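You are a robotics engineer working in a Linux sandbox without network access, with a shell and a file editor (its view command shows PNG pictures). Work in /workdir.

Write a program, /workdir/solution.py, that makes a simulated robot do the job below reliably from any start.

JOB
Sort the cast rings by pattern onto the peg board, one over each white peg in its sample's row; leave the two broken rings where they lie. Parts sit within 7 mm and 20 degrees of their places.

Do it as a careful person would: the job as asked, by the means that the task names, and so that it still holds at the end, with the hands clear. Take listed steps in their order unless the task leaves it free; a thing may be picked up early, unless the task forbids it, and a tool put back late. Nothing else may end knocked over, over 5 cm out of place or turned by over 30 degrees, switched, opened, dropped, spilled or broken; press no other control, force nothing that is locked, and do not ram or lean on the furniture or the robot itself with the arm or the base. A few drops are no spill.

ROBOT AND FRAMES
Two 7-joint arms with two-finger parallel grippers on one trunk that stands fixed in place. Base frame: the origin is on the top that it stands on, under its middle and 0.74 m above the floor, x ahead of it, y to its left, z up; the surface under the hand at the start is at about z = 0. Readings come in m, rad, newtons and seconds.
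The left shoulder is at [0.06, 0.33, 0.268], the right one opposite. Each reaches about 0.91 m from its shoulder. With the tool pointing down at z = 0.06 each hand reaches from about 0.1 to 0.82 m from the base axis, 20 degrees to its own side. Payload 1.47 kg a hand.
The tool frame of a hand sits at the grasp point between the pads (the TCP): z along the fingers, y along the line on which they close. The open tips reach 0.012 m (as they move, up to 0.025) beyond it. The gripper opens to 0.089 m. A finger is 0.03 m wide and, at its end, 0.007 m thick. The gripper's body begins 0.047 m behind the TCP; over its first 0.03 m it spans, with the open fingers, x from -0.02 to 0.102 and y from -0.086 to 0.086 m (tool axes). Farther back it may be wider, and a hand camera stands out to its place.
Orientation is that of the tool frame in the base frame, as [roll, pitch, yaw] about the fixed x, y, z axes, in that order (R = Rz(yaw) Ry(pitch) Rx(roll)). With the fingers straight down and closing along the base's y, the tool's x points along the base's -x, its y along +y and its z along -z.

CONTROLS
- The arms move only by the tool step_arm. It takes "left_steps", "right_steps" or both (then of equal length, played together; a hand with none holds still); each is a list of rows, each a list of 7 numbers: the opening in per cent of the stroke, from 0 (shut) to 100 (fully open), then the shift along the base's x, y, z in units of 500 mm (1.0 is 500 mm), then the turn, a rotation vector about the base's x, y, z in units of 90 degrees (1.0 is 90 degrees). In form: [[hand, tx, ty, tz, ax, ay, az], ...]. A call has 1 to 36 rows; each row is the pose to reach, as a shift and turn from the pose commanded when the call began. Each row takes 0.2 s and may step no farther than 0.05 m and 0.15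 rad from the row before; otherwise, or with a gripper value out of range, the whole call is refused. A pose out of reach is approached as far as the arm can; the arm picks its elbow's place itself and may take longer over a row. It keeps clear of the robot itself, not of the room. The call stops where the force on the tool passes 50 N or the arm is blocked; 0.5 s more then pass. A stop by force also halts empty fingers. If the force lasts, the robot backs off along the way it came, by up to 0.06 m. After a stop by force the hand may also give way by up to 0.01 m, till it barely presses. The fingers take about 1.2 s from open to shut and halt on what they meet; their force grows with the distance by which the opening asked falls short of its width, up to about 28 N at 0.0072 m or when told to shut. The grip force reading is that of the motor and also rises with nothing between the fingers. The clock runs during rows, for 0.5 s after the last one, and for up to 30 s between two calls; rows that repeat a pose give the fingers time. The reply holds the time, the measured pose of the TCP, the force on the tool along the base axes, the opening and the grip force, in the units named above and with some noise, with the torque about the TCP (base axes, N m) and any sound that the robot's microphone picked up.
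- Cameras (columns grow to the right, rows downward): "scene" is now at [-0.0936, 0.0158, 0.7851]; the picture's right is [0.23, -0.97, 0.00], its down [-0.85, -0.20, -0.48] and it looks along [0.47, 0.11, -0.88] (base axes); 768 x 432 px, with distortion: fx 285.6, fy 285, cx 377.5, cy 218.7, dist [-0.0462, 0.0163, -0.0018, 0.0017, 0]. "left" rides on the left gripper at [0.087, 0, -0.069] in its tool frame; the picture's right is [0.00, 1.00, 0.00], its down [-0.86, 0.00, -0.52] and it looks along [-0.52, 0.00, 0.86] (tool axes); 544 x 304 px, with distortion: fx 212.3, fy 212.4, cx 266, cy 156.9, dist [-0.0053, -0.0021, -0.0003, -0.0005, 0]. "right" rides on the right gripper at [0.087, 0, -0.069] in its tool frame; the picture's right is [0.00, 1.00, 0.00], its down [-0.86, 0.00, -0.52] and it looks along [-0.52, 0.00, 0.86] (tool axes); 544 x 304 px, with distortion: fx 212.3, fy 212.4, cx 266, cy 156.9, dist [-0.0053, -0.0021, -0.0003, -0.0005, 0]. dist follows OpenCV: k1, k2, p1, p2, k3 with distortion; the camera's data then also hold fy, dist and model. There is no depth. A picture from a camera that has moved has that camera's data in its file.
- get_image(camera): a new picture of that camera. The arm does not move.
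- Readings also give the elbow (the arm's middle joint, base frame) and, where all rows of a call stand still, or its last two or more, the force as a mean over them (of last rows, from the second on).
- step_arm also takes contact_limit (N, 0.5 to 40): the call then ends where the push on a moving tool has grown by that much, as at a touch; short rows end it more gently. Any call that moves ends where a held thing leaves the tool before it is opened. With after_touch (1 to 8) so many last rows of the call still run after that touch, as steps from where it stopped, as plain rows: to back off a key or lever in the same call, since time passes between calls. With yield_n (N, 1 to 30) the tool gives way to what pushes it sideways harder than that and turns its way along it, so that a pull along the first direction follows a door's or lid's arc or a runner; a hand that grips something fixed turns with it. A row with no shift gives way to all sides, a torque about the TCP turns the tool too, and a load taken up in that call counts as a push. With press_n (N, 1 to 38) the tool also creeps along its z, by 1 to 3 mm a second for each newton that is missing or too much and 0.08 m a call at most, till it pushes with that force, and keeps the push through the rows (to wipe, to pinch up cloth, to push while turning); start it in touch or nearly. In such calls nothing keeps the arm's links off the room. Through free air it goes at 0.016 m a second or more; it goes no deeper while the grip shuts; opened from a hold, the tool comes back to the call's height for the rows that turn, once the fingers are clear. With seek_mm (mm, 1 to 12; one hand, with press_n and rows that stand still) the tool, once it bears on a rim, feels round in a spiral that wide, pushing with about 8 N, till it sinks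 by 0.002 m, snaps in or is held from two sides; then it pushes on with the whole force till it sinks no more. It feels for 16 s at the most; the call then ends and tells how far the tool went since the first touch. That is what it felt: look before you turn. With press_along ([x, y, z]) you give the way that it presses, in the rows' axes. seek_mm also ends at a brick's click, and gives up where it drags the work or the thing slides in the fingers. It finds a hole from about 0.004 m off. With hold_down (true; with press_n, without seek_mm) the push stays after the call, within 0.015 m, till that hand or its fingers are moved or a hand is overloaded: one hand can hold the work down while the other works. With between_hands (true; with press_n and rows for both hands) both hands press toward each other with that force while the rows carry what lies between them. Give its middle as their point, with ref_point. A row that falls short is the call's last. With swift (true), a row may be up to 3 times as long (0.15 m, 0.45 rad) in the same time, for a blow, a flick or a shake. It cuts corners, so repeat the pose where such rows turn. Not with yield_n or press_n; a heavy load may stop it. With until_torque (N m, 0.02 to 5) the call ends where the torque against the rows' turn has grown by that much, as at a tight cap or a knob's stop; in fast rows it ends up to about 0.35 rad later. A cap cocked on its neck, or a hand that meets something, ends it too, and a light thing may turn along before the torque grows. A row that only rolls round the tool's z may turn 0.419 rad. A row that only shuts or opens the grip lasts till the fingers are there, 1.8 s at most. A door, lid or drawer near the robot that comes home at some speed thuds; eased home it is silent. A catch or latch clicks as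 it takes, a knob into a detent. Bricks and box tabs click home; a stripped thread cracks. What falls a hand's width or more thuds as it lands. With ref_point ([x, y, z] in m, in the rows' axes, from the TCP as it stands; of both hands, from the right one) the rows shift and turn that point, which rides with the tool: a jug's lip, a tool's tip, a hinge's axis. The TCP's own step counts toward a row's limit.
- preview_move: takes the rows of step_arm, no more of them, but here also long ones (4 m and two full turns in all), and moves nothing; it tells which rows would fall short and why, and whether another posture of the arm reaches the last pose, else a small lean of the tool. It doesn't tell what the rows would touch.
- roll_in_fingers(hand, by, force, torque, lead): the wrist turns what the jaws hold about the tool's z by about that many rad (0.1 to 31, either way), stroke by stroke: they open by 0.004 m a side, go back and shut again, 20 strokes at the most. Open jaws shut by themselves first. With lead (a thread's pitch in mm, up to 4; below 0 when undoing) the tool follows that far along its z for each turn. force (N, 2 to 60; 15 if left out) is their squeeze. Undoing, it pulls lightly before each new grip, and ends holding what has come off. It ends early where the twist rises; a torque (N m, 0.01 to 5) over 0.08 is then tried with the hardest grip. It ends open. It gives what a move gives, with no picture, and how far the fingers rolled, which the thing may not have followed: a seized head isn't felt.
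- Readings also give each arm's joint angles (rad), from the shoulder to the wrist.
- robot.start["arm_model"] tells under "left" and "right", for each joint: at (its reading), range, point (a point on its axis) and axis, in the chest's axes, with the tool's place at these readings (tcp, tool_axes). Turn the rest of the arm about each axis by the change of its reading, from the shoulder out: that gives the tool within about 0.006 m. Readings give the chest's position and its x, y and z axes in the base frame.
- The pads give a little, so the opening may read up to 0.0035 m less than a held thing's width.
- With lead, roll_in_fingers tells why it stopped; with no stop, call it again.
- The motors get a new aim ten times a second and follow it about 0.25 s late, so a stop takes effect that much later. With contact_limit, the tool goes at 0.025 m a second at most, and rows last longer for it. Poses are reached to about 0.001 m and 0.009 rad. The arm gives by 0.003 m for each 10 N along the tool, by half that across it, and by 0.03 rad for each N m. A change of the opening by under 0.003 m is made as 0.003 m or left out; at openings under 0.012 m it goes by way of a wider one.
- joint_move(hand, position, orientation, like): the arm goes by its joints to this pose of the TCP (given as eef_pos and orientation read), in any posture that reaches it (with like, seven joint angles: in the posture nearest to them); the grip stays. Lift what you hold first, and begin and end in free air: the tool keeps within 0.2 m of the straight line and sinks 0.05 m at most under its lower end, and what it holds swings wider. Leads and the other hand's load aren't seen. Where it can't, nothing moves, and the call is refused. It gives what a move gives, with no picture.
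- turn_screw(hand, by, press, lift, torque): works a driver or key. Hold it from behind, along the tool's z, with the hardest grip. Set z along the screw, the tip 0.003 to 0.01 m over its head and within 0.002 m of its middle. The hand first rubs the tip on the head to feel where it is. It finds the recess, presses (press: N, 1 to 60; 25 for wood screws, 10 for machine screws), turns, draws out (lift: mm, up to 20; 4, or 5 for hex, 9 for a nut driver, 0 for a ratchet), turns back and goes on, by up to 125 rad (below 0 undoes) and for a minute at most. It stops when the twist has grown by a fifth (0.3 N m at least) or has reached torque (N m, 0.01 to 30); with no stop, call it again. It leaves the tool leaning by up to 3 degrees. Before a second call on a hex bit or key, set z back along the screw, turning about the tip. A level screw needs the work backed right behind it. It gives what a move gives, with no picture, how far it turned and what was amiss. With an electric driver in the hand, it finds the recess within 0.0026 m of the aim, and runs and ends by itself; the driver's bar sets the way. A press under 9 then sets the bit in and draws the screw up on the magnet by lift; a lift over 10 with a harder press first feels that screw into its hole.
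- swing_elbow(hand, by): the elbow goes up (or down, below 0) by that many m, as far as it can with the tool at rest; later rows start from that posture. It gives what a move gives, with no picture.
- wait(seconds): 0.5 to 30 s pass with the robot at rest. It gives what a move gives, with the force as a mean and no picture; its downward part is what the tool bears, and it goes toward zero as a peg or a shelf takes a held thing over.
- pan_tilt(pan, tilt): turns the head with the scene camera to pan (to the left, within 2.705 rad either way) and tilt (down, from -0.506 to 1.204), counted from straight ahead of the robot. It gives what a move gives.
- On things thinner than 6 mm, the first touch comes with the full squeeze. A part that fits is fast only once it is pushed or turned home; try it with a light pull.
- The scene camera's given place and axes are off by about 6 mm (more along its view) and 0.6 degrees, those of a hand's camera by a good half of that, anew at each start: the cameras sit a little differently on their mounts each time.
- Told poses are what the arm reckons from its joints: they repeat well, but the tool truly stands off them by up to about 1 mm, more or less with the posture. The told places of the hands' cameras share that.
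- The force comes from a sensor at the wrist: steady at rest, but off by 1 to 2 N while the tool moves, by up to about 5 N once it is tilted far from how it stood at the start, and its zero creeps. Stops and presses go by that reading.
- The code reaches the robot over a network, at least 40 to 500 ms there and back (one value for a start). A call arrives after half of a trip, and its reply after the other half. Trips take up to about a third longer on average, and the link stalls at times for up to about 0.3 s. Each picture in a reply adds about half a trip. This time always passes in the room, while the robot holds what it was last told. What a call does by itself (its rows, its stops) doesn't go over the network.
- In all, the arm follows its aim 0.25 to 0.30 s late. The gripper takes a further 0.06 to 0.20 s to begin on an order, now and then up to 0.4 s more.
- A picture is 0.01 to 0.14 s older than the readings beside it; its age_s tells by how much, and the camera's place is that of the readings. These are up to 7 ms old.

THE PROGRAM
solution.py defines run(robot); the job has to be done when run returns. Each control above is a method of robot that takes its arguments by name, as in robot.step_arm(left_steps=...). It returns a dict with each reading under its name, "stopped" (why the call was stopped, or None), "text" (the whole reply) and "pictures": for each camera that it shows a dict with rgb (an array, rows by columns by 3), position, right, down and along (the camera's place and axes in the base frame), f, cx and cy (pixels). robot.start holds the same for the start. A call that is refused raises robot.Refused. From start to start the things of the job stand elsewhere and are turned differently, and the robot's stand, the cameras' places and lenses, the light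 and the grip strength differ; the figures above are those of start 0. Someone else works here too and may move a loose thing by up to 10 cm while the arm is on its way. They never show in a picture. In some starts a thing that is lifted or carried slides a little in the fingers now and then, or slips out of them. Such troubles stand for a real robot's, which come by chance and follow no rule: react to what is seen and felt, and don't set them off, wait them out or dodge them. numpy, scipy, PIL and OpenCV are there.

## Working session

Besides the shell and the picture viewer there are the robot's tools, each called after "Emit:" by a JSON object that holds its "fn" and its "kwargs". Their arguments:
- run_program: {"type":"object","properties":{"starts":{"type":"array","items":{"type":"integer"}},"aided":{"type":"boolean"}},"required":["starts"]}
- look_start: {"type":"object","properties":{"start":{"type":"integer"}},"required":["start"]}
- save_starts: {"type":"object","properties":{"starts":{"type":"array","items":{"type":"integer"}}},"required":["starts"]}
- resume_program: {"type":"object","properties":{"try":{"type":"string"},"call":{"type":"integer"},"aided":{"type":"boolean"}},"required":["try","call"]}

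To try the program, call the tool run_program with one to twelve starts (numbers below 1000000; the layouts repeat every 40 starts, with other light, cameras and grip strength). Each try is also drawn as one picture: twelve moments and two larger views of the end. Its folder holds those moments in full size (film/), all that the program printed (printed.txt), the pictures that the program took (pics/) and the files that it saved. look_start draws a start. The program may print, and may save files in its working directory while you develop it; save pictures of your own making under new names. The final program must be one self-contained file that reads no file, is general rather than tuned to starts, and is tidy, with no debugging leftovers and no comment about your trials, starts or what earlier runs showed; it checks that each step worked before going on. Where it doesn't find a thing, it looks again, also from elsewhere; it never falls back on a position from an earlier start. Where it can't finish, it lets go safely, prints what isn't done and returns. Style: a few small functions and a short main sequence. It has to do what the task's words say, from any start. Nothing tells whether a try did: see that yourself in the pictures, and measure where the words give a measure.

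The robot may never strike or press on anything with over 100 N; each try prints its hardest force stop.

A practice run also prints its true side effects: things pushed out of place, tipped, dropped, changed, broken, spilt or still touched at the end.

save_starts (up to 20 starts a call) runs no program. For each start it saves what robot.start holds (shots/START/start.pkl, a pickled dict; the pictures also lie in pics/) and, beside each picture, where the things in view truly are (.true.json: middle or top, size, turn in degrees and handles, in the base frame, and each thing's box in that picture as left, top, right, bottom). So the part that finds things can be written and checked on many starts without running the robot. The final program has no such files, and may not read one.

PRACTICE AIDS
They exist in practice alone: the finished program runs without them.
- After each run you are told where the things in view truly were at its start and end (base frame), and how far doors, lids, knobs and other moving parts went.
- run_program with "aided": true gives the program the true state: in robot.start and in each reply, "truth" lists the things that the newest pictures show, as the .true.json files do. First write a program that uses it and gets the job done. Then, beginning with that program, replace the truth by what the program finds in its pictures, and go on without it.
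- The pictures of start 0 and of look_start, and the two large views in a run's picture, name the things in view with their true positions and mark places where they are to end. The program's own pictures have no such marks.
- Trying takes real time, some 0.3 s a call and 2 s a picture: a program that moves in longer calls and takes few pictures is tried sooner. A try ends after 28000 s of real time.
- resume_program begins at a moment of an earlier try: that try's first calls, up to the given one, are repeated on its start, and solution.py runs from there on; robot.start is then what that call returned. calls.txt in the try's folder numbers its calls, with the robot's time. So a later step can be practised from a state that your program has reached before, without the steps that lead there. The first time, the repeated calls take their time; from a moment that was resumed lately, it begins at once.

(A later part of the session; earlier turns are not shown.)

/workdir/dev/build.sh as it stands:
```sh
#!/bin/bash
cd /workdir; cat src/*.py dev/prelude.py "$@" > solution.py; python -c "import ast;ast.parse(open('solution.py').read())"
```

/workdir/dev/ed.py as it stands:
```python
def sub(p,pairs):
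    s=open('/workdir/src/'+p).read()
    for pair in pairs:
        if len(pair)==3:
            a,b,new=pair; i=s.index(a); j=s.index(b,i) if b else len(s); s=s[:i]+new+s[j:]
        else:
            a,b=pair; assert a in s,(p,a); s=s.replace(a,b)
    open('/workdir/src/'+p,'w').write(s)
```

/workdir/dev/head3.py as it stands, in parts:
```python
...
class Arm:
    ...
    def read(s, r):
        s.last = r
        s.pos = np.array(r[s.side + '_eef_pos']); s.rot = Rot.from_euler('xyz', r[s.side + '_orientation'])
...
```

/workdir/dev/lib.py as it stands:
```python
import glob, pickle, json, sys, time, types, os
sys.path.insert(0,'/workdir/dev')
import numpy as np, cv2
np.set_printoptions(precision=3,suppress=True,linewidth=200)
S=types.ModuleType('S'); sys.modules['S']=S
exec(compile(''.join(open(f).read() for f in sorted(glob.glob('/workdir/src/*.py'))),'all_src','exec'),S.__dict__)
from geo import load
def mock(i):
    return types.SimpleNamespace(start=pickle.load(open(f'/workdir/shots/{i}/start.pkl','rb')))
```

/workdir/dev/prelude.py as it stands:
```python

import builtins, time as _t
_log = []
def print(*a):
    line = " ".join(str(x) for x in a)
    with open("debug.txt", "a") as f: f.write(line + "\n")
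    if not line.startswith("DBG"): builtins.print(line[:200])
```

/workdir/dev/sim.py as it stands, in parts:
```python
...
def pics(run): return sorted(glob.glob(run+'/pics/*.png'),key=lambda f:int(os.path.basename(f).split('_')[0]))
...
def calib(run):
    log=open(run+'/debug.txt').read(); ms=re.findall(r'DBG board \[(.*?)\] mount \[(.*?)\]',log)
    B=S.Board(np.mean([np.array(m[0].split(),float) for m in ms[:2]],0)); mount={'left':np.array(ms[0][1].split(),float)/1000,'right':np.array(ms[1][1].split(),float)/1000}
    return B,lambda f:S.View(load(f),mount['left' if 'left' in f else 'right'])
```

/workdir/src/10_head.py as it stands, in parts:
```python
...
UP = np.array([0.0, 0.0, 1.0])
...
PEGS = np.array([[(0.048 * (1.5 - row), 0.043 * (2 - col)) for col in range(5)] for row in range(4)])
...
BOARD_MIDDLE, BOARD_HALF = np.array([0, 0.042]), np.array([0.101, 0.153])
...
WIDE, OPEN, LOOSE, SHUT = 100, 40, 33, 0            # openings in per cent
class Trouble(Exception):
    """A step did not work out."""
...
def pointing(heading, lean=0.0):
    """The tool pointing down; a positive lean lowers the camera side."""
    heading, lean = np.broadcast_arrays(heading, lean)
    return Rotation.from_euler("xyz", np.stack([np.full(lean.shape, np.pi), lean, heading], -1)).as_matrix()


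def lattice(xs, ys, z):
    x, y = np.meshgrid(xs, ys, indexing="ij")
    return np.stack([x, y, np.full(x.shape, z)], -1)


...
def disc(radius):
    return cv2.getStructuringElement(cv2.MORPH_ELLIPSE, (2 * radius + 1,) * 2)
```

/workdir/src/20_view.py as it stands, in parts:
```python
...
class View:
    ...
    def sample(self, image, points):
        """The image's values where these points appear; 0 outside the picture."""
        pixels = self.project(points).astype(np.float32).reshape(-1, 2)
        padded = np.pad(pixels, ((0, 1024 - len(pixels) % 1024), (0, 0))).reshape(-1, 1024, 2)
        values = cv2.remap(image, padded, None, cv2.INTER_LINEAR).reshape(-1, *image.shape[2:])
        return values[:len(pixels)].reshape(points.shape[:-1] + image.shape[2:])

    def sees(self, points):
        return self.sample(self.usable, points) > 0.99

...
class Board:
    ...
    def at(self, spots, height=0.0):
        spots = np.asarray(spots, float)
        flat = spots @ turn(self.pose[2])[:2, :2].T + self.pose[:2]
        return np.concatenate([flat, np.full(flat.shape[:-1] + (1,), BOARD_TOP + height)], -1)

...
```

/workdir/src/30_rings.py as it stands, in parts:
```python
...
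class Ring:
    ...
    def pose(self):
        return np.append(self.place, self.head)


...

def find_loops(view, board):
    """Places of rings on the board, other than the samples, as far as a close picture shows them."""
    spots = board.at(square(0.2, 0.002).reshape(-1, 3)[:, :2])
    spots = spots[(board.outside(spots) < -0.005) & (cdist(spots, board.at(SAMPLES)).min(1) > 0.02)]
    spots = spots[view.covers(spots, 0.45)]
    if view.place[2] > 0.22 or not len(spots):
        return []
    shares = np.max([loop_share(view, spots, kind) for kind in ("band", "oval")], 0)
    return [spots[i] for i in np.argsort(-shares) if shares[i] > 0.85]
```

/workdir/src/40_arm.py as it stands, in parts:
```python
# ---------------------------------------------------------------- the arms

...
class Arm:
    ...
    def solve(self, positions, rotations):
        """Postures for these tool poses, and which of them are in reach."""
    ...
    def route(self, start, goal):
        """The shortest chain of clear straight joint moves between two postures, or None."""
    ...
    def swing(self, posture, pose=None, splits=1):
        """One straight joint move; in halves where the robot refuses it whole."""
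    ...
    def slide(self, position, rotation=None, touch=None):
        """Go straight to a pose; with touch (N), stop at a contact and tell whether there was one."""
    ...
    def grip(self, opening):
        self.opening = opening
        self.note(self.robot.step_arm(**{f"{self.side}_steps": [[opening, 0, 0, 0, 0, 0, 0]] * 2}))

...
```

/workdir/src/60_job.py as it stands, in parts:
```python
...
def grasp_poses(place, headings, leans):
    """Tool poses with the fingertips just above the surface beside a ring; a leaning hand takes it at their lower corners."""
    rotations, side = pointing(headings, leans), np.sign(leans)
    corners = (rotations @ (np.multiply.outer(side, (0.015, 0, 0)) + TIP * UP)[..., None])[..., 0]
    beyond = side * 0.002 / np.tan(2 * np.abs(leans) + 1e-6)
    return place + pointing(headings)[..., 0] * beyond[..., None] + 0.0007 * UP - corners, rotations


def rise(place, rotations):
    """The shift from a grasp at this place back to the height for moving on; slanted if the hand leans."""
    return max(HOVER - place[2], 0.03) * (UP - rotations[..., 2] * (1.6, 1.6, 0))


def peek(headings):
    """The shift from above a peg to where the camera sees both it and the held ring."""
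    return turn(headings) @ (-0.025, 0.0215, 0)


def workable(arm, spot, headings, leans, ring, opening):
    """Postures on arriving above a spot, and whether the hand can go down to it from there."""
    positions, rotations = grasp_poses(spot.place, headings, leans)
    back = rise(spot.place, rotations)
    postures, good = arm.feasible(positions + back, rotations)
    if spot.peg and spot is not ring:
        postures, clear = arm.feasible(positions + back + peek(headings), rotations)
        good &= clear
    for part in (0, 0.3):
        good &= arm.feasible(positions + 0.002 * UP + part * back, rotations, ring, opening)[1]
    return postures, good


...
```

```bash
cd /workdir && python - <<'E'
import sys; sys.path.insert(0,'dev')
from ed import sub
sub('60_job.py',[('''    """Tool poses with the fingertips just above the surface beside a ring; a leaning hand takes it at their lower corners."""''',
'''    """Tool poses with the fingertips at the surface beside a ring; a leaning hand brushes it with their lower corners."""'''),
('''    return place + pointing(headings)[..., 0] * beyond[..., None] + 0.0007 * UP - corners, rotations''',
'''    height = np.multiply.outer(np.where(side, -0.0007, 0.0003), UP)
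    return place + pointing(headings)[..., 0] * beyond[..., None] + height - corners, rotations'''),
("positions + 0.002 * UP + part * back","positions + 0.003 * UP + part * back")])
E
cat > dev/drop.py <<'E'
_confirm = confirm_peg
_rng = np.random.default_rng(int(_t.time())); _n = [0]
def confirm_peg(arm, target, twist):
    _n[0] += 1
    if _n[0] % 4 == 3:
        position, rotation = grasp_poses(target.place, target.head + twist, 0.0)
        goal = position + rise(target.place, rotation) + peek(target.head + twist)
        q = arm.solve(goal[None], rotation[None])[0][0]
        way = arm.route(arm.posture, q)
        if way and len(way) == 1:
            k = _rng.uniform(0.1, 0.9); mid = arm.posture + (q - arm.posture) * k
            arm.swing(mid)
            d = (goal - arm.position) * (1, 1, 0); d *= 0.02 / np.linalg.norm(d)
            arm.opening = LOOSE
            print("DROP", target.kind, arm.position)
            arm.slide(arm.position + d); arm.grip(SHUT)
            raise Trouble("dropped on purpose")
    _confirm(arm, target, twist)
E
dev/build.sh dev/drop.py
```

```text
(no output)
```

Emit:
{"fn": "run_program", "kwargs": {"starts": [59,52,48]}}

```text
start 59: the program ran to its end; ended at 2323 s after 1135 calls; force stops 0; side effects: none; picture: runs/027_start59/film.png
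truly, at the start (base frame, m): cast band ring middle [0.251, 0.299, 0.003], turned -13.0 degrees; cast band ring middle [0.292, 0.39, 0.003], turned -39.0 degrees; cast band ring middle [0.052, 0.116, 0.003], turned -54.0 degrees; cast band ring middle [0.332, 0.266, 0.003], turned 0.0 degrees; cast band ring middle [0.407, 0.279, 0.003], turned 115.0 degrees; cast signet ring middle [0.197, 0.197, 0.003], turned -151.0 degrees; cast signet ring middle [0.476, -0.316, 0.003], turned 69.0 degrees; cast signet ring middle [0.127, -0.269, 0.003], turned -47.0 degrees; cast signet ring middle [0.43, -0.293, 0.003], turned -90.0 degrees; cast signet ring middle [0.201, 0.272, 0.003], turned -158.0 degrees; cast ribbed ring middle [0.126, 0.094, 0.004], turned 54.0 degrees; cast ribbed ring middle [0.293, -0.2, 0.004], turned 150.0 degrees; cast ribbed ring middle [0.386, 0.178, 0.004], turned -129.0 degrees; cast ribbed ring middle [0.178, -0.349, 0.004], turned 154.0 degrees; cast ribbed ring middle [0.314, -0.266, 0.004], turned -26.0 degrees; cast oval ring middle [0.189, -0.275, 0.006], turned -148.0 degrees
truly, at the end (base frame, m): cast band ring middle [0.352, -0.052, 0.017], turned 180.0 degrees; cast band ring middle [0.351, -0.137, 0.017], turned -175.0 degrees; cast band ring middle [0.351, -0.095, 0.017], turned -180.0 degrees; cast band ring middle [0.352, 0.034, 0.017], turned 180.0 degrees; cast band ring middle [0.353, -0.009, 0.017], turned -179.0 degrees; cast signet ring middle [0.301, 0.035, 0.017], turned -179.0 degrees; cast signet ring middle [0.302, -0.095, 0.017], turned 179.0 degrees; cast signet ring middle [0.303, -0.052, 0.017], turned 179.0 degrees; cast signet ring middle [0.301, -0.138, 0.017], turned 180.0 degrees; cast signet ring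 middle [0.301, -0.008, 0.017], turned -180.0 degrees; cast ribbed ring middle [0.194, 0.007, 0.025], turned -166.0 degrees; cast ribbed ring middle [0.255, -0.139, 0.018], turned 173.0 degrees; cast ribbed ring middle [0.254, 0.035, 0.018], turned -178.0 degrees; cast ribbed ring middle [0.255, -0.053, 0.018], turned 177.0 degrees; cast ribbed ring middle [0.255, -0.096, 0.018], turned -179.0 degrees; cast oval ring middle [0.208, -0.138, 0.02], turned 177.0 degrees
DROP band [0.3983 0.2216 0.1056]
Looking again: dropped on purpose.
DROP signet [0.3451 0.1615 0.0942]
Looking again: dropped on purpose.
DROP ribbed [0.2522 0.0145 0.0782]
Looking again: dropped on purpose.
DROP oval [ 0.3319 -0.1834  0.0756]
Looking again: dropped on purpose.
DROP ribbed [0.2016 0.0203 0.0781]
Looking again: dropped on purpose.
band: 5 of 5 rings on their pegs
signet: 5 of 5 rings on their pegs
ribbed: 4 of 5 rings on their pegs - not done
oval: 5 of 5 rings on their pegs

start 52: the program ran to its end; ended at 7025 s after 3628 calls; force stops 0; side effects: none; picture: runs/027_start52/film.png
truly, at the start (base frame, m): cast band ring middle [0.304, 0.301, 0.003], turned 161.0 degrees; cast band ring middle [0.184, 0.322, 0.003], turned 52.0 degrees; cast band ring middle [0.299, 0.245, 0.003], turned -44.0 degrees; cast band ring middle [0.354, 0.299, 0.003], turned 18.0 degrees; cast band ring middle [0.607, 0.232, 0.003], turned 5.0 degrees; cast signet ring middle [0.346, 0.18, 0.003], turned -115.0 degrees; cast signet ring middle [0.587, -0.302, 0.003], turned 81.0 degrees; cast signet ring middle [0.308, -0.351, 0.003], turned -18.0 degrees; cast signet ring middle [0.491, -0.284, 0.003], turned -43.0 degrees; cast signet ring middle [0.403, 0.253, 0.003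], turned -121.0 degrees; cast ribbed ring middle [0.246, 0.122, 0.004], turned -1.0 degrees; cast ribbed ring middle [0.406, -0.2, 0.004], turned 148.0 degrees; cast ribbed ring middle [0.467, 0.182, 0.004], turned -138.0 degrees; cast ribbed ring middle [0.273, -0.214, 0.004], turned -153.0 degrees; cast ribbed ring middle [0.422, -0.264, 0.004], turned -54.0 degrees; cast oval ring middle [0.213, -0.236, 0.006], turned -144.0 degrees
truly, at the end (base frame, m): cast band ring middle [0.453, -0.097, 0.017], turned 180.0 degrees; cast band ring middle [0.451, -0.138, 0.017], turned 180.0 degrees; cast band ring middle [0.452, 0.034, 0.017], turned -180.0 degrees; cast band ring middle [0.451, -0.009, 0.017], turned -179.0 degrees; cast band ring middle [0.453, -0.053, 0.017], turned 179.0 degrees; cast signet ring middle [0.415, 0.062, 0.019], turned -167.0 degrees; cast signet ring middle [0.402, -0.052, 0.017], turned -180.0 degrees; cast signet ring middle [0.392, -0.3, 0.003], turned -44.0 degrees; cast ribbed ring middle [0.267, 0.066, 0.011], turned -59.0 degrees; cast ribbed ring middle [0.403, -0.138, 0.018], turned 173.0 degrees; cast ribbed ring middle [0.356, 0.034, 0.018], turned -177.0 degrees; cast ribbed ring middle [0.355, -0.138, 0.018], turned -177.0 degrees; cast ribbed ring middle [0.354, -0.095, 0.018], turned -178.0 degrees; cast oval ring middle [0.307, -0.094, 0.02], turned 178.0 degrees; cast oval ring middle [0.307, -0.052, 0.02], turned 180.0 degrees; cast oval ring middle [0.306, -0.138, 0.02], turned -179.0 degrees
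DROP band [0.417  0.1079 0.1046]
Looking again: dropped on purpose.
DROP signet [0.4095 0.0663 0.0794]
Looking again: dropped on purpose.
DROP ribbed [0.2719 0.0706 0.0865]
Looking again: dropped on purpose.
Looking again: something is under the fingers.
Looking again: something is under the fingers.
DROP oval [0.3034 0.0761 0.0763]
Looking again: dropped on purpose.
Looking again: something is under the fingers.
Looking again: something is under the fingers.
Looking again: something is under the fingers.
Looking again: something is under the fingers.
band: 5 of 5 rings on their pegs
signet: 4 of 5 rings on their pegs - not done
ribbed: 3 of 5 rings on their pegs - not done
oval: 4 of 5 rings on their pegs - not done

start 48: the program ran to its end; ended at 3876 s after 2608 calls; force stops 0; side effects: none; picture: runs/027_start48/film.png
truly, at the start (base frame, m): cast band ring middle [0.31, 0.308, 0.003], turned 52.0 degrees; cast band ring middle [0.263, 0.304, 0.003], turned 111.0 degrees; cast band ring middle [0.097, 0.097, 0.003], turned 49.0 degrees; cast band ring middle [0.255, 0.226, 0.003], turned 0.0 degrees; cast band ring middle [0.409, 0.282, 0.003], turned 124.0 degrees; cast signet ring middle [0.141, 0.017, 0.003], turned 179.0 degrees; cast signet ring middle [0.464, -0.391, 0.003], turned 80.0 degrees; cast signet ring middle [0.172, -0.281, 0.003], turned -30.0 degrees; cast signet ring middle [0.457, -0.33, 0.003], turned -47.0 degrees; cast signet ring middle [0.29, 0.136, 0.003], turned -128.0 degrees; cast ribbed ring middle [0.196, 0.055, 0.004], turned 8.0 degrees; cast ribbed ring middle [0.35, -0.252, 0.004], turned 131.0 degrees; cast ribbed ring middle [0.425, 0.168, 0.004], turned -127.0 degrees; cast ribbed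 ring middle [0.178, -0.364, 0.004], turned -170.0 degrees; cast ribbed ring middle [0.383, -0.307, 0.004], turned -40.0 degrees; cast oval ring middle [0.159, -0.18, 0.006], turned -134.0 degrees
truly, at the end (base frame, m): cast band ring middle [0.403, -0.186, 0.017], turned -178.0 degrees; cast band ring middle [0.4, -0.144, 0.017], turned -180.0 degrees; cast signet ring middle [0.353, -0.015, 0.017], turned -180.0 degrees; cast signet ring middle [0.353, -0.143, 0.017], turned -180.0 degrees; cast signet ring middle [0.353, -0.1, 0.017], turned 180.0 degrees; cast signet ring middle [0.351, -0.186, 0.017], turned -178.0 degrees; cast signet ring middle [0.303, -0.056, 0.017], turned 167.0 degrees; cast ribbed ring middle [0.306, -0.015, 0.018], turned 179.0 degrees; cast ribbed ring middle [0.305, -0.185, 0.018], turned 178.0 degrees; cast ribbed ring middle [0.38, -0.009, 0.021], turned -171.0 degrees; cast ribbed ring middle [0.305, -0.1, 0.018], turned -178.0 degrees; cast ribbed ring middle [0.305, -0.142, 0.018], turned 179.0 degrees; cast oval ring middle [0.256, -0.143, 0.02], turned -180.0 degrees; cast oval ring middle [0.257, -0.1, 0.02], turned -180.0 degrees; cast oval ring middle [0.257, -0.186, 0.02], turned 180.0 degrees; cast oval ring middle [0.258, -0.016, 0.02], turned 178.0 degrees
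DROP band [0.439  0.0022 0.1064]
Looking again: dropped on purpose.
DROP signet [0.3191 0.0367 0.0773]
Looking again: dropped on purpose.
DROP signet [ 0.372  -0.2252  0.0812]
Looking again: dropped on purpose.
DROP ribbed [ 0.3766 -0.0115  0.0741]
Looking again: dropped on purpose.
Looking again: something is under the fingers.
DROP oval [ 0.3504 -0.219   0.0804]
Looking again: dropped on purpose.
Looking again: something is under the fingers.
DROP ribbed [ 0.3108 -0.1401  0.0757]
Looking again: dropped on purpose.
band: 5 of 5 rings on their pegs
signet: 4 of 5 rings on their pegs - not done
ribbed: 5 of 5 rings on their pegs
oval: 5 of 5 rings on their pegs
```

```bash
cd /workdir; for s in 59 48; do echo == $s; awk '/^DROP/{p=1} /DBG take/{if(p){print; p=0}} p' runs/027_start$s/debug.txt | grep -v "walls\|scene board\|DBG board\|Looking" | awk '/sweep/{n++; next} {if(n)print "  sweeps",n; n=0; print}' | cut -c1-120 | head -60; done
```

```text
== 59
DROP band [0.3983 0.2216 0.1056]
  sweeps 1
DBG identify [0.3976 0.2211 0.    ] band 0.95 signet 0.2 [0.3972 0.221  0.     4.6379]
DBG take left band [0.3005 0.3012 0.    ] 180 0.0 40
DROP signet [0.3451 0.1615 0.0942]
DBG identify [0.3411 0.1759 0.    ] signet 0.92 band 0.17 [0.3416 0.1799 0.     4.5644]
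DBG take left signet [0.3416 0.1799 0.    ] 180 0.0 40
DROP ribbed [0.2522 0.0145 0.0782]
DBG identify [0.2555 0.0161 0.014 ] ribbed 0.88 band 0.12 [0.256  0.0155 0.014  3.6448]
DBG take left ribbed [0.3858 0.1789 0.    ] -25 0.0 40
DROP oval [ 0.3319 -0.1834  0.0756]
DBG identify [ 0.3269 -0.184   0.    ] oval 0.96 ribbed 0.28 [ 0.328  -0.1827  0.      3.1111]
DBG take left oval [0.1058 0.1834 0.    ] 11 0.4 40
DROP ribbed [0.2016 0.0203 0.0781]
  sweeps 100
DBG posture off [-0.244 -0.042  0.194  2.306 -0.374  0.78   1.386] [-0.086  -0.0395  0.0395  2.3025 -0.3855  0.7858  1.3
  sweeps 1
DBG take right oval [ 0.3617 -0.2118  0.    ] 0 0.0 40
== 48
DROP band [0.439  0.0022 0.1064]
  sweeps 42
DBG identify [ 0.4584 -0.0132  0.    ] band 0.97 signet 0.14 [ 0.4578 -0.0098  0.      5.1834]
DBG take left band [0.4093 0.2799 0.    ] 180 0.0 40
DROP signet [0.3191 0.0367 0.0773]
DBG posture off [ 0.822  0.04   0.206  2.531 -0.016  0.572  1.033] [1.0271 0.0362 0.     2.5341 0.0001 0.5712 1.027 ]
DBG identify [0.3255 0.0393 0.014 ] ribbed 0.87 broken 0.11 [0.3256 0.0375 0.014  3.3406]
DBG take left signet [0.1429 0.0158 0.    ] -170 0.0 40
DROP signet [ 0.372  -0.2252  0.0812]
  sweeps 90
DBG posture off [ 0.113  0.037  0.155  2.199  0.052  0.607 -0.164] [ 0.2681  0.0375  0.      2.1974  0.0643  0.6097 -0.1
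  sweeps 28
DBG take right ribbed [ 0.3504 -0.2516  0.    ] 180 0.0 40
DROP ribbed [ 0.3766 -0.0115  0.0741]
DBG identify [ 0.3756 -0.2086  0.014 ] signet 0.82 broken 0.15 [ 0.375  -0.2126  0.014   1.8883]
DBG posture off [ 0.791  0.103  0.152  2.447 -0.03   0.597  0.574] [ 0.9439  0.1002  0.      2.4515 -0.      0.59    0.5
DBG identify [ 0.3775 -0.0106  0.014 ] oval 0.71 broken 0.03 [ 0.3794 -0.0104  0.014   4.0343]
DBG identify [ 0.3794 -0.0104  0.014 ] broken 0.77 ribbed 0.09 [ 0.378  -0.0098  0.014   3.4141]
  sweeps 30
DBG posture off [ 0.607  0.033  0.182  2.443 -0.009  0.665 -1.559] [ 0.7891  0.0308  0.      2.4449 -0.      0.6659 -1.5
  sweeps 7
DBG posture off [ 0.843 -0.068  0.171  2.559  0.017  0.653  2.182] [ 1.0159 -0.0673  0.      2.5601 -0.      0.6488  2.1
  sweeps 5
DBG posture off [0.838 0.009 0.237 2.473 0.    0.656 2.648] [ 1.0796  0.0088  0.      2.4716 -0.      0.6612  2.6503]
  sweeps 25
DBG posture off [ 0.368  0.07   0.166  2.07  -0.014  1.002  2.505] [0.5305 0.0697 0.     2.069  0.     1.0027 2.4939]
  sweeps 52
DBG take right signet [ 0.375  -0.2126  0.014 ] 182 -0.2 40
DROP oval [ 0.3504 -0.219   0.0804]
DBG identify [ 0.3532 -0.2482  0.    ] oval 0.96 broken 0.34 [ 0.3508 -0.2429  0.      4.4946]
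  sweeps 39
DBG posture off [ 0.869  0.009  0.209  2.475 -0.003  0.66   2.655] [ 1.0796  0.0088  0.      2.4716 -0.      0.6612  2.6
  sweeps 30
DBG posture off [ 0.344  0.044  0.262  2.101 -0.01   1.    -0.571] [ 0.6055  0.0406  0.      2.104  -0.0001  0.997  -0.5
  sweeps 51
DBG take right oval [ 0.3617 -0.3771  0.    ] 180 0.0 40
DROP ribbed [ 0.3108 -0.1401  0.0757]
DBG identify [ 0.3255 -0.1052  0.014 ] ribbed 0.94 band 0.11 [ 0.3266 -0.1066  0.014   3.0478]
  sweeps 102
DBG posture off [-0.108  0.012 -0.15   2.295  0.145  0.548 -0.374] [-0.2584  0.0123  0.      2.2974  0.1459  0.5461 -0.3
  sweeps 21
DBG take right ribbed [ 0.3266 -0.1066  0.014 ] 0 0.0 40
```

```bash
cd /workdir && python - <<'E'
import sys; sys.path.insert(0,'dev')
from ed import sub
sub('30_rings.py',[('def find_loops(view, board):','# ---------------------------------------------------------------- the arms' if 0 else None,'''def find_strays(views, bare_views, board, bare_board, rings):
    """Places on the board, away from these rings, that have turned bright since it was bare."""
    spots = lattice(*[np.arange(-half, half, 0.001) for half in BOARD_HALF], 0)[..., :2] + BOARD_MIDDLE
    points, votes, sights = board.at(spots, 0.006), 0, 0
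    known = np.reshape([ring.place + height * UP for ring in rings for height in (0, 0.008, 0.016)], (-1, 3))
    for stance in views.keys() & bare_views.keys():
        view, bare = views[stance], bare_views[stance]
        before = bare.sample(bare.red, bare_board.at(spots, 0.006))
        shown = view.sees(points) & bare.sees(bare_board.at(spots, 0.006))
        gain = view.sample(view.red, points) - ndimage.maximum_filter(before, 3)
        hiding = view.place + (known - view.place) * (points[0, 0, 2] - view.place[2]) / (known[:, 2:] - view.place[2])
        clear = shown & (cdist(points.reshape(-1, 3), hiding).min(1, initial=1) > 0.016).reshape(shown.shape)
        votes, sights = votes + clear * (gain > 0.2 * np.percentile(before[shown], 98)), sights + clear
    share = cv2.filter2D(votes / np.maximum(sights, 1), -1, disc(13) / disc(13).sum(), borderType=cv2.BORDER_CONSTANT)
    share = ndimage.gaussian_filter(share, 2)
    find_strays.dbg = votes / np.maximum(sights, 1), share
    return points[(share == ndimage.maximum_filter(share, 25)) & (share > 0.05)] - 0.006 * UP


''')])
E
cat > dev/b.py <<'E'
from sim import *
import re
out=[]
for st in (59,48,52):
    run=f'runs/027_start{st}'; B,V=calib(run); fs=pics(run); L=open(run+'/debug.txt').read()
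    sc=[i for i,f in enumerate(fs) if 'scene' in f]
    def stance(v):
        R=v.axes.T@S.CAMERA_AXES; tcp=v.place-R@S.CAMERA
        if abs(tcp[2]-0.144)>0.006 or R[2,2]>-0.99: return None
        return (round(np.arctan2(R[1,0],R[0,0])/1.57)%4, bool(tcp[1]>B.pose[1]))
    def group(i,n):
        g={}
        for f in fs[i+1:i+1+n]:
            if 'right' in f:
                v=V(f); k=stance(v)
                if k and k not in g: g[k]=v
        return g
    bare=group(sc[1],12)
    parts=L.split('DBG scene board'); seated=set()
    for j,i in enumerate(sc[2:]):
        seated|={(int(a),int(b)) for a,b in re.findall(r'seated \((\d), (\d)\) (?:1\.0|0\.[789])',parts[j])}
        if st==52 and j>4: break
        views=group(i,6); rings=[S.Ring(B.at(S.PEGS[p])) for p in seated]
        t=time.time(); found=S.find_strays(views,bare,B,B,rings); m,share=S.find_strays.dbg
        print(st,j,len(views),len(seated),found.round(3).tolist(),round(share.max(),3),round(time.time()-t,1))
        out.append((m[::-1,::-1]*255).astype(np.uint8))
out=[cv2.copyMakeBorder(o,2,2,2,2,cv2.BORDER_CONSTANT,value=128) for o in out]
while len(out)%4: out.append(out[0]*0)
cv2.imwrite('dev/v1.png',np.vstack([np.hstack(out[i:i+4]) for i in range(0,len(out),4)]))
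E
python dev/b.py
```

```text
59 0 6 2 [] 0.031 0.3
59 1 6 9 [] 0.02 0.3
59 2 6 12 [[0.254, 0.013, 0.014]] 0.351 0.2
59 3 6 15 [] 0.018 0.4
59 4 6 18 [[0.193, 0.007, 0.014]] 0.341 0.5Traceback (most recent call last):
  File "/workdir/dev/b.py", line 24, in <module>
    t=time.time(); found=S.find_strays(views,bare,B,B,rings); m,share=S.find_strays.dbg
                         ~~~~~~~~~~~~~^^^^^^^^^^^^^^^^^^^^^^
  File "all_src", line 422, in find_strays
IndexError: boolean index did not match indexed array along axis 0; size of axis is 202 but size of corresponding boolean axis is 4
```

View /workdir/dev/v1.png

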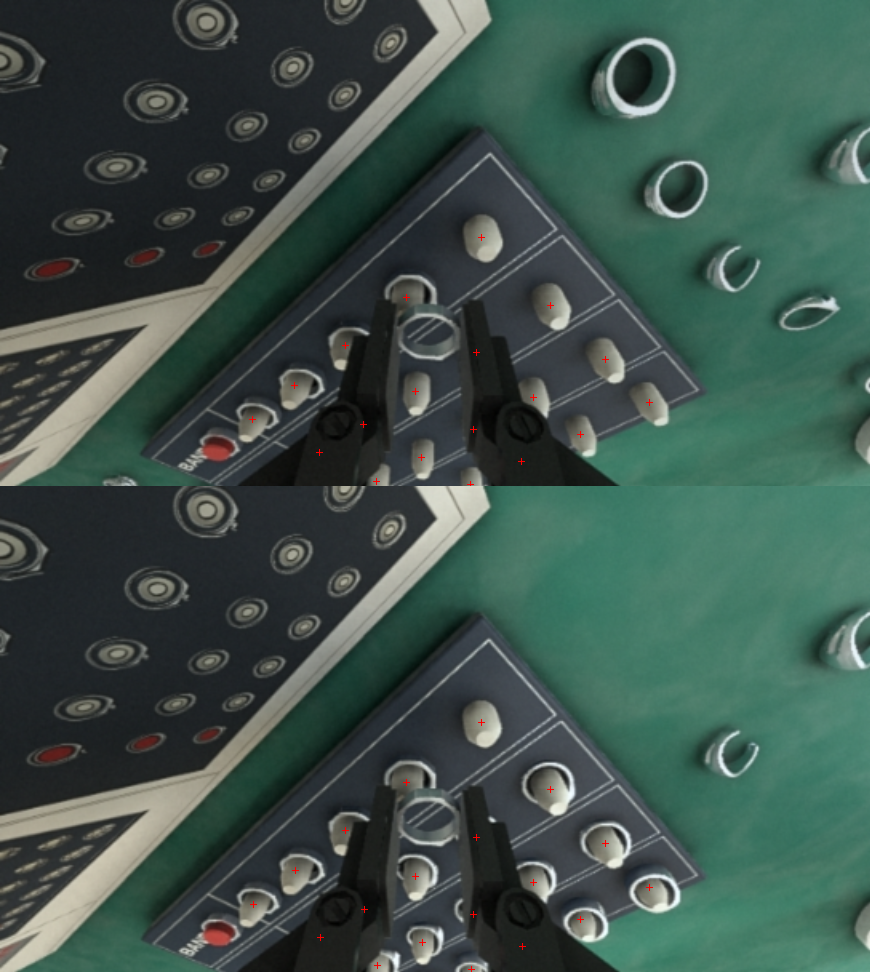

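```bash
cd /workdir && ls runs/027_start48/pics/*.png | sed 's/.*\///' | sort -n | head -20 | tr '\n' ' '; ls runs/027_start48/pics/*scene.png runs/027_start52/pics/*scene.png| tr '\n' ' '; ls runs/027_start48/pics/*.png | wc -l; grep -c get_image runs/027_start48/calls.txt
```

```text
000_left.png 000_right.png 000_scene.png 008_scene.png 011_left.png 013_left.png 015_left.png 018_left.png 020_left.png 022_left.png 027_right.png 029_right.png 031_right.png 034_right.png 036_right.png 039_right.png 042_right.png 044_right.png 048_left.png 051_right.png runs/027_start48/pics/000_scene.png runs/027_start48/pics/008_scene.png runs/027_start48/pics/1280_scene.png runs/027_start48/pics/1676_scene.png runs/027_start48/pics/2003_scene.png runs/027_start48/pics/2307_scene.png runs/027_start48/pics/240_scene.png runs/027_start48/pics/460_scene.png runs/027_start48/pics/574_scene.png runs/027_start48/pics/936_scene.png runs/027_start52/pics/000_scene.png runs/027_start52/pics/008_scene.png runs/027_start52/pics/1046_scene.png runs/027_start52/pics/1492_scene.png runs/027_start52/pics/1910_scene.png runs/027_start52/pics/2265_scene.png runs/027_start52/pics/2618_scene.png runs/027_start52/pics/283_scene.png runs/027_start52/pics/2938_scene.png runs/027_start52/pics/3335_scene.png runs/027_start52/pics/471_scene.png runs/027_start52/pics/655_scene.png 991
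988
```

```bash
cd /workdir && cat > dev/c.py <<'E'
from sim import *
run='runs/027_start48'; B,V=calib(run); fs=pics(run); print(B)
sc=[i for i,f in enumerate(fs) if 'scene' in f]
for i in sc[1:3]:
  for f in fs[i+1:i+13]:
    v=V(f); R=v.axes.T@S.CAMERA_AXES; print(f[-14:],v.place-R@S.CAMERA,R[2,2].round(3))
E
python dev/c.py; grep "scene board" -A1 runs/027_start48/debug.txt | head -4
```

```text
Board(pose=array([ 0.33 , -0.103,  0.001]))
s/011_left.png [ 0.306 -0.029  0.139] -1.0
s/013_left.png [ 0.308 -0.149  0.14 ] -1.0
s/015_left.png [ 0.306 -0.033  0.14 ] -1.0
s/018_left.png [ 0.308 -0.153  0.14 ] -1.0
s/020_left.png [ 0.311 -0.033  0.14 ] -1.0
s/022_left.png [ 0.312 -0.153  0.14 ] -1.0
/027_right.png [ 0.313 -0.043  0.137] -1.0
/029_right.png [ 0.314 -0.164  0.137] -1.0
/031_right.png [ 0.309 -0.046  0.137] -1.0
/034_right.png [ 0.31  -0.167  0.137] -1.0
/036_right.png [ 0.306 -0.043  0.137] -1.0
/039_right.png [ 0.306 -0.163  0.137] -1.0
/242_right.png [ 0.314 -0.043  0.137] -1.0
/244_right.png [ 0.315 -0.163  0.137] -1.0
/246_right.png [ 0.311 -0.046  0.137] -1.0
/248_right.png [ 0.311 -0.165  0.137] -1.0
/250_right.png [ 0.307 -0.042  0.138] -1.0
/253_right.png [ 0.307 -0.161  0.137] -1.0
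s/256_left.png [0.475 0.031 0.187] -1.0
s/258_left.png [0.445 0.089 0.186] -1.0
/261_right.png [ 0.461 -0.169  0.184] -1.0
s/265_left.png [0.409 0.155 0.186] -1.0
s/267_left.png [0.469 0.184 0.187] -1.0
s/269_left.png [0.21  0.058 0.187] -1.0
DBG scene board [ 0.3306 -0.1027  0.0004]
DBG board [ 0.3296 -0.1017  0.0012] mount [] misfit 0.18467912527282238 [10, 10, 8, 12, 11, 11]
--
DBG scene board [ 0.3306 -0.1027  0.0004]
```

```bash
cd /workdir && sed -i 's/abs(tcp\[2\]-0.144)>0.006/abs(tcp[2]-0.144)>0.012/' dev/b.py && python dev/b.py
```

```text
59 0 6 2 [] 0.031 0.3
59 1 6 9 [] 0.02 0.3
59 2 6 12 [[0.254, 0.013, 0.014]] 0.351 0.3
59 3 6 15 [] 0.018 0.5
59 4 6 18 [[0.193, 0.007, 0.014]] 0.341 0.4
48 0 6 2 [] 0.019 0.2
48 1 6 5 [[0.325, 0.04, 0.014]] 0.307 0.2
48 2 6 8 [[0.324, 0.039, 0.014], [0.376, -0.209, 0.014]] 0.289 0.3
48 3 6 11 [[0.324, 0.04, 0.014], [0.376, -0.209, 0.014], [0.379, -0.01, 0.014]] 0.303 0.3
48 4 6 11 [[0.324, 0.039, 0.014], [0.376, -0.209, 0.014], [0.379, -0.01, 0.014]] 0.305 0.3
48 5 6 14 [[0.376, -0.208, 0.014], [0.379, -0.008, 0.014], [0.403, 0.078, 0.014]] 0.274 0.4
48 6 6 17 [[0.252, 0.01, 0.014], [0.376, -0.208, 0.014], [0.379, -0.008, 0.014]] 0.247 0.3
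48 7 6 17 [[0.326, -0.107, 0.014], [0.376, -0.208, 0.014], [0.379, -0.008, 0.014], [0.4, 0.084, 0.014]] 0.344 0.3
52 0 6 2 [[0.415, 0.107, 0.014]] 0.229 0.2
52 1 6 5 [[0.415, 0.061, 0.014]] 0.212 0.3
52 2 6 12 [[0.414, 0.061, 0.014]] 0.21 0.3
52 3 6 12 [[0.414, 0.061, 0.014]] 0.227 0.3
52 4 6 14 [[0.414, 0.061, 0.014]] 0.219 0.3
```

View /workdir/dev/v1.png

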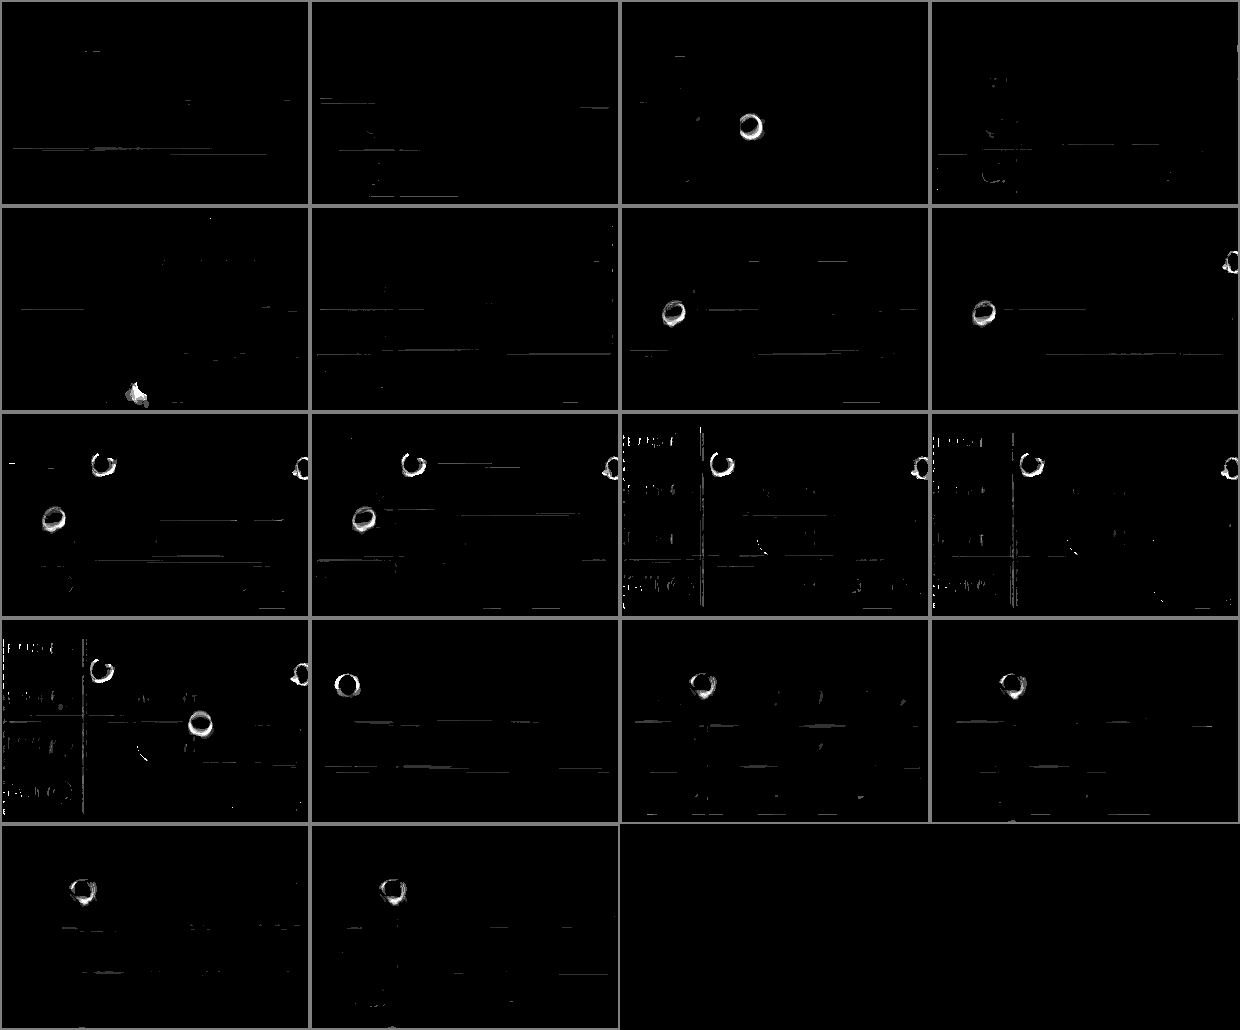

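```bash
cd /workdir && grep "DBG identify" runs/02[1-7]_start*/debug.txt | sed 's/\[[^]]*$//' | awk '{for(i=1;i<=NF;i++) if($i~/^(band|signet|ribbed|oval|broken)$/){ if($(i+1)<0.8) print; break}}' | cut -c6-120 | sed 's/debug.txt:DBG identify//' | awk '{k=$1 substr($2,1,5) substr($3,1,5); if(!(k in s)){s[k]=1; print}}' | head -40; grep -c "DBG sweep" runs/02[45]_start*/debug.txt
```

```text
024_start12/ [ 0.3071 -0.3514  0.    ] band 0.78 signet 0.06 [ 0.3067 -0.3503  0.      5.6258
024_start49/ [0.1938 0.1438 0.    ] broken 0.34 signet 0.11 [0.1887 0.1381 0.     4.7572]
024_start49/ [0.1887 0.1381 0.    ] oval 0.32 broken 0.0 [0.1952 0.1311 0.     8.6216]
025_start19/ [ 0.1006 -0.2419  0.    ] signet 0.34 oval 0.09 [ 0.1001 -0.2324  0.      5.0793
025_start19/ [ 0.0999 -0.2423  0.    ] broken 0.27 oval 0.03 [ 0.103  -0.2468  0.      1.9626
025_start19/ [ 0.103  -0.2468  0.    ] broken 0.38 signet 0.0 [ 0.0995 -0.2505  0.      1.386
025_start19/ [ 0.0953 -0.2384  0.    ] signet 0.36 broken 0.03 [ 0.1001 -0.2325  0.      5.12
025_start19/ [ 0.1044 -0.2482  0.    ] broken 0.37 signet 0.01 [ 0.0986 -0.2505  0.      1.55
025_start19/ [ 0.0986 -0.2505  0.    ] broken 0.38 signet 0.02 [ 0.0993 -0.2502  0.      1.61
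025_start19/ [ 0.0971 -0.2416  0.    ] signet 0.36 broken 0.11 [ 0.0996 -0.2323  0.      5.08
027_start48/ [ 0.3775 -0.0106  0.014 ] oval 0.71 broken 0.03 [ 0.3794 -0.0104  0.014   4.0343
027_start48/ [ 0.3794 -0.0104  0.014 ] broken 0.77 ribbed 0.09 [ 0.378  -0.0098  0.014   3.41
027_start52/ [0.2925 0.1359 0.    ] broken 0.4 oval 0.08 [ 0.2848  0.1317  0.     -0.0559]
027_start52/ [0.2848 0.1317 0.    ] broken 0.42 band 0.11 [0.2853 0.1307 0.     0.0048]
027_start52/ [0.4161 0.0616 0.014 ] ribbed 0.79 signet 0.1 [0.4165 0.0626 0.014  2.5235]
027_start52/ [0.4165 0.0626 0.014 ] ribbed 0.78 signet 0.08 [0.4163 0.0624 0.014  2.5681]
027_start52/ [0.2692 0.0623 0.    ] broken 0.49 ribbed 0.02 [0.2649 0.0634 0.     5.9676]
027_start52/ [0.2649 0.0634 0.    ] broken 0.42 signet 0.01 [0.2648 0.0634 0.     5.9702]
027_start52/ [0.2677 0.0606 0.    ] signet 0.32 broken 0.04 [ 0.2593  0.0664  0.     -0.3453]
027_start52/ [0.2593 0.0664 0.    ] broken 0.42 oval 0.01 [0.2693 0.0664 0.     9.6974]
027_start52/ [0.2676 0.0652 0.    ] broken 0.29 oval 0.06 [0.2713 0.0697 0.     4.7292]
027_start52/ [0.2713 0.0697 0.    ] broken 0.42 signet 0.01 [0.2653 0.0667 0.     0.5007]
027_start52/ [0.2679 0.0667 0.    ] broken 0.54 ribbed 0.04 [0.2658 0.0667 0.     0.4994]
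027_start52/ [0.2682 0.0699 0.    ] broken 0.28 oval 0.04 [0.2713 0.0699 0.     4.3279]
027_start52/ [0.2729 0.0686 0.    ] broken 0.3 signet 0.05 [0.2761 0.0681 0.     4.5403]
027_start52/ [0.2694 0.0615 0.    ] broken 0.25 signet 0.05 [0.2713 0.0689 0.     4.8484]
027_start52/ [0.2729 0.0637 0.    ] broken 0.37 oval 0.01 [0.271  0.0663 0.     4.5513]
027_start52/ [0.271  0.0663 0.    ] ribbed 0.41 broken 0.06 [0.2647 0.0637 0.     0.4975]
027_start52/ [0.2738 0.0651 0.    ] broken 0.55 ribbed 0.03 [0.2665 0.0664 0.     6.6939]
027_start52/ [0.2761 0.075  0.    ] broken 0.33 signet 0.07 [ 0.2827  0.0774  0.     -0.2269]
027_start52/ [0.2713 0.0708 0.    ] broken 0.46 ribbed 0.04 [0.2658 0.0666 0.     0.5925]
027_start52/ [ 0.2966 -0.1598  0.    ] broken 0.33 ribbed 0.02 [ 0.29   -0.157   0.      1.67
027_start52/ [ 0.29  -0.157  0.   ] broken 0.4 signet 0.08 [ 0.2931 -0.1569  0.      1.6198]
027_start52/ [0.27   0.0676 0.    ] broken 0.29 oval 0.06 [0.2717 0.0695 0.     4.2814]
027_start52/ [0.2659 0.0648 0.    ] broken 0.46 ribbed 0.01 [0.2683 0.065  0.     3.7038]
027_start52/ [0.2765 0.072  0.    ] band 0.39 signet 0.01 [0.2709 0.0667 0.     0.4621]
027_start52/ [0.4734 0.1311 0.    ] broken 0.42 ribbed 0.08 [0.4698 0.1284 0.     3.2822]
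027_start52/ [0.4698 0.1284 0.    ] broken 0.39 oval 0.08 [0.4707 0.1282 0.     3.2112]
027_start52/ [0.2697 0.0596 0.    ] broken 0.32 oval 0.02 [0.2661 0.0655 0.     0.5027]
027_start52/ [ 0.2959 -0.1597  0.    ] broken 0.33 oval 0.06 [ 0.2921 -0.1578  0.      1.4488
runs/024_start10/debug.txt:15
runs/024_start11/debug.txt:0
runs/024_start12/debug.txt:18
runs/024_start44/debug.txt:15
runs/024_start49/debug.txt:11
runs/024_start8/debug.txt:0
runs/025_start11/debug.txt:13
runs/025_start13/debug.txt:10
runs/025_start15/debug.txt:18
runs/025_start17/debug.txt:16
runs/025_start18/debug.txt:3
runs/025_start19/debug.txt:123
runs/025_start8/debug.txt:5
```

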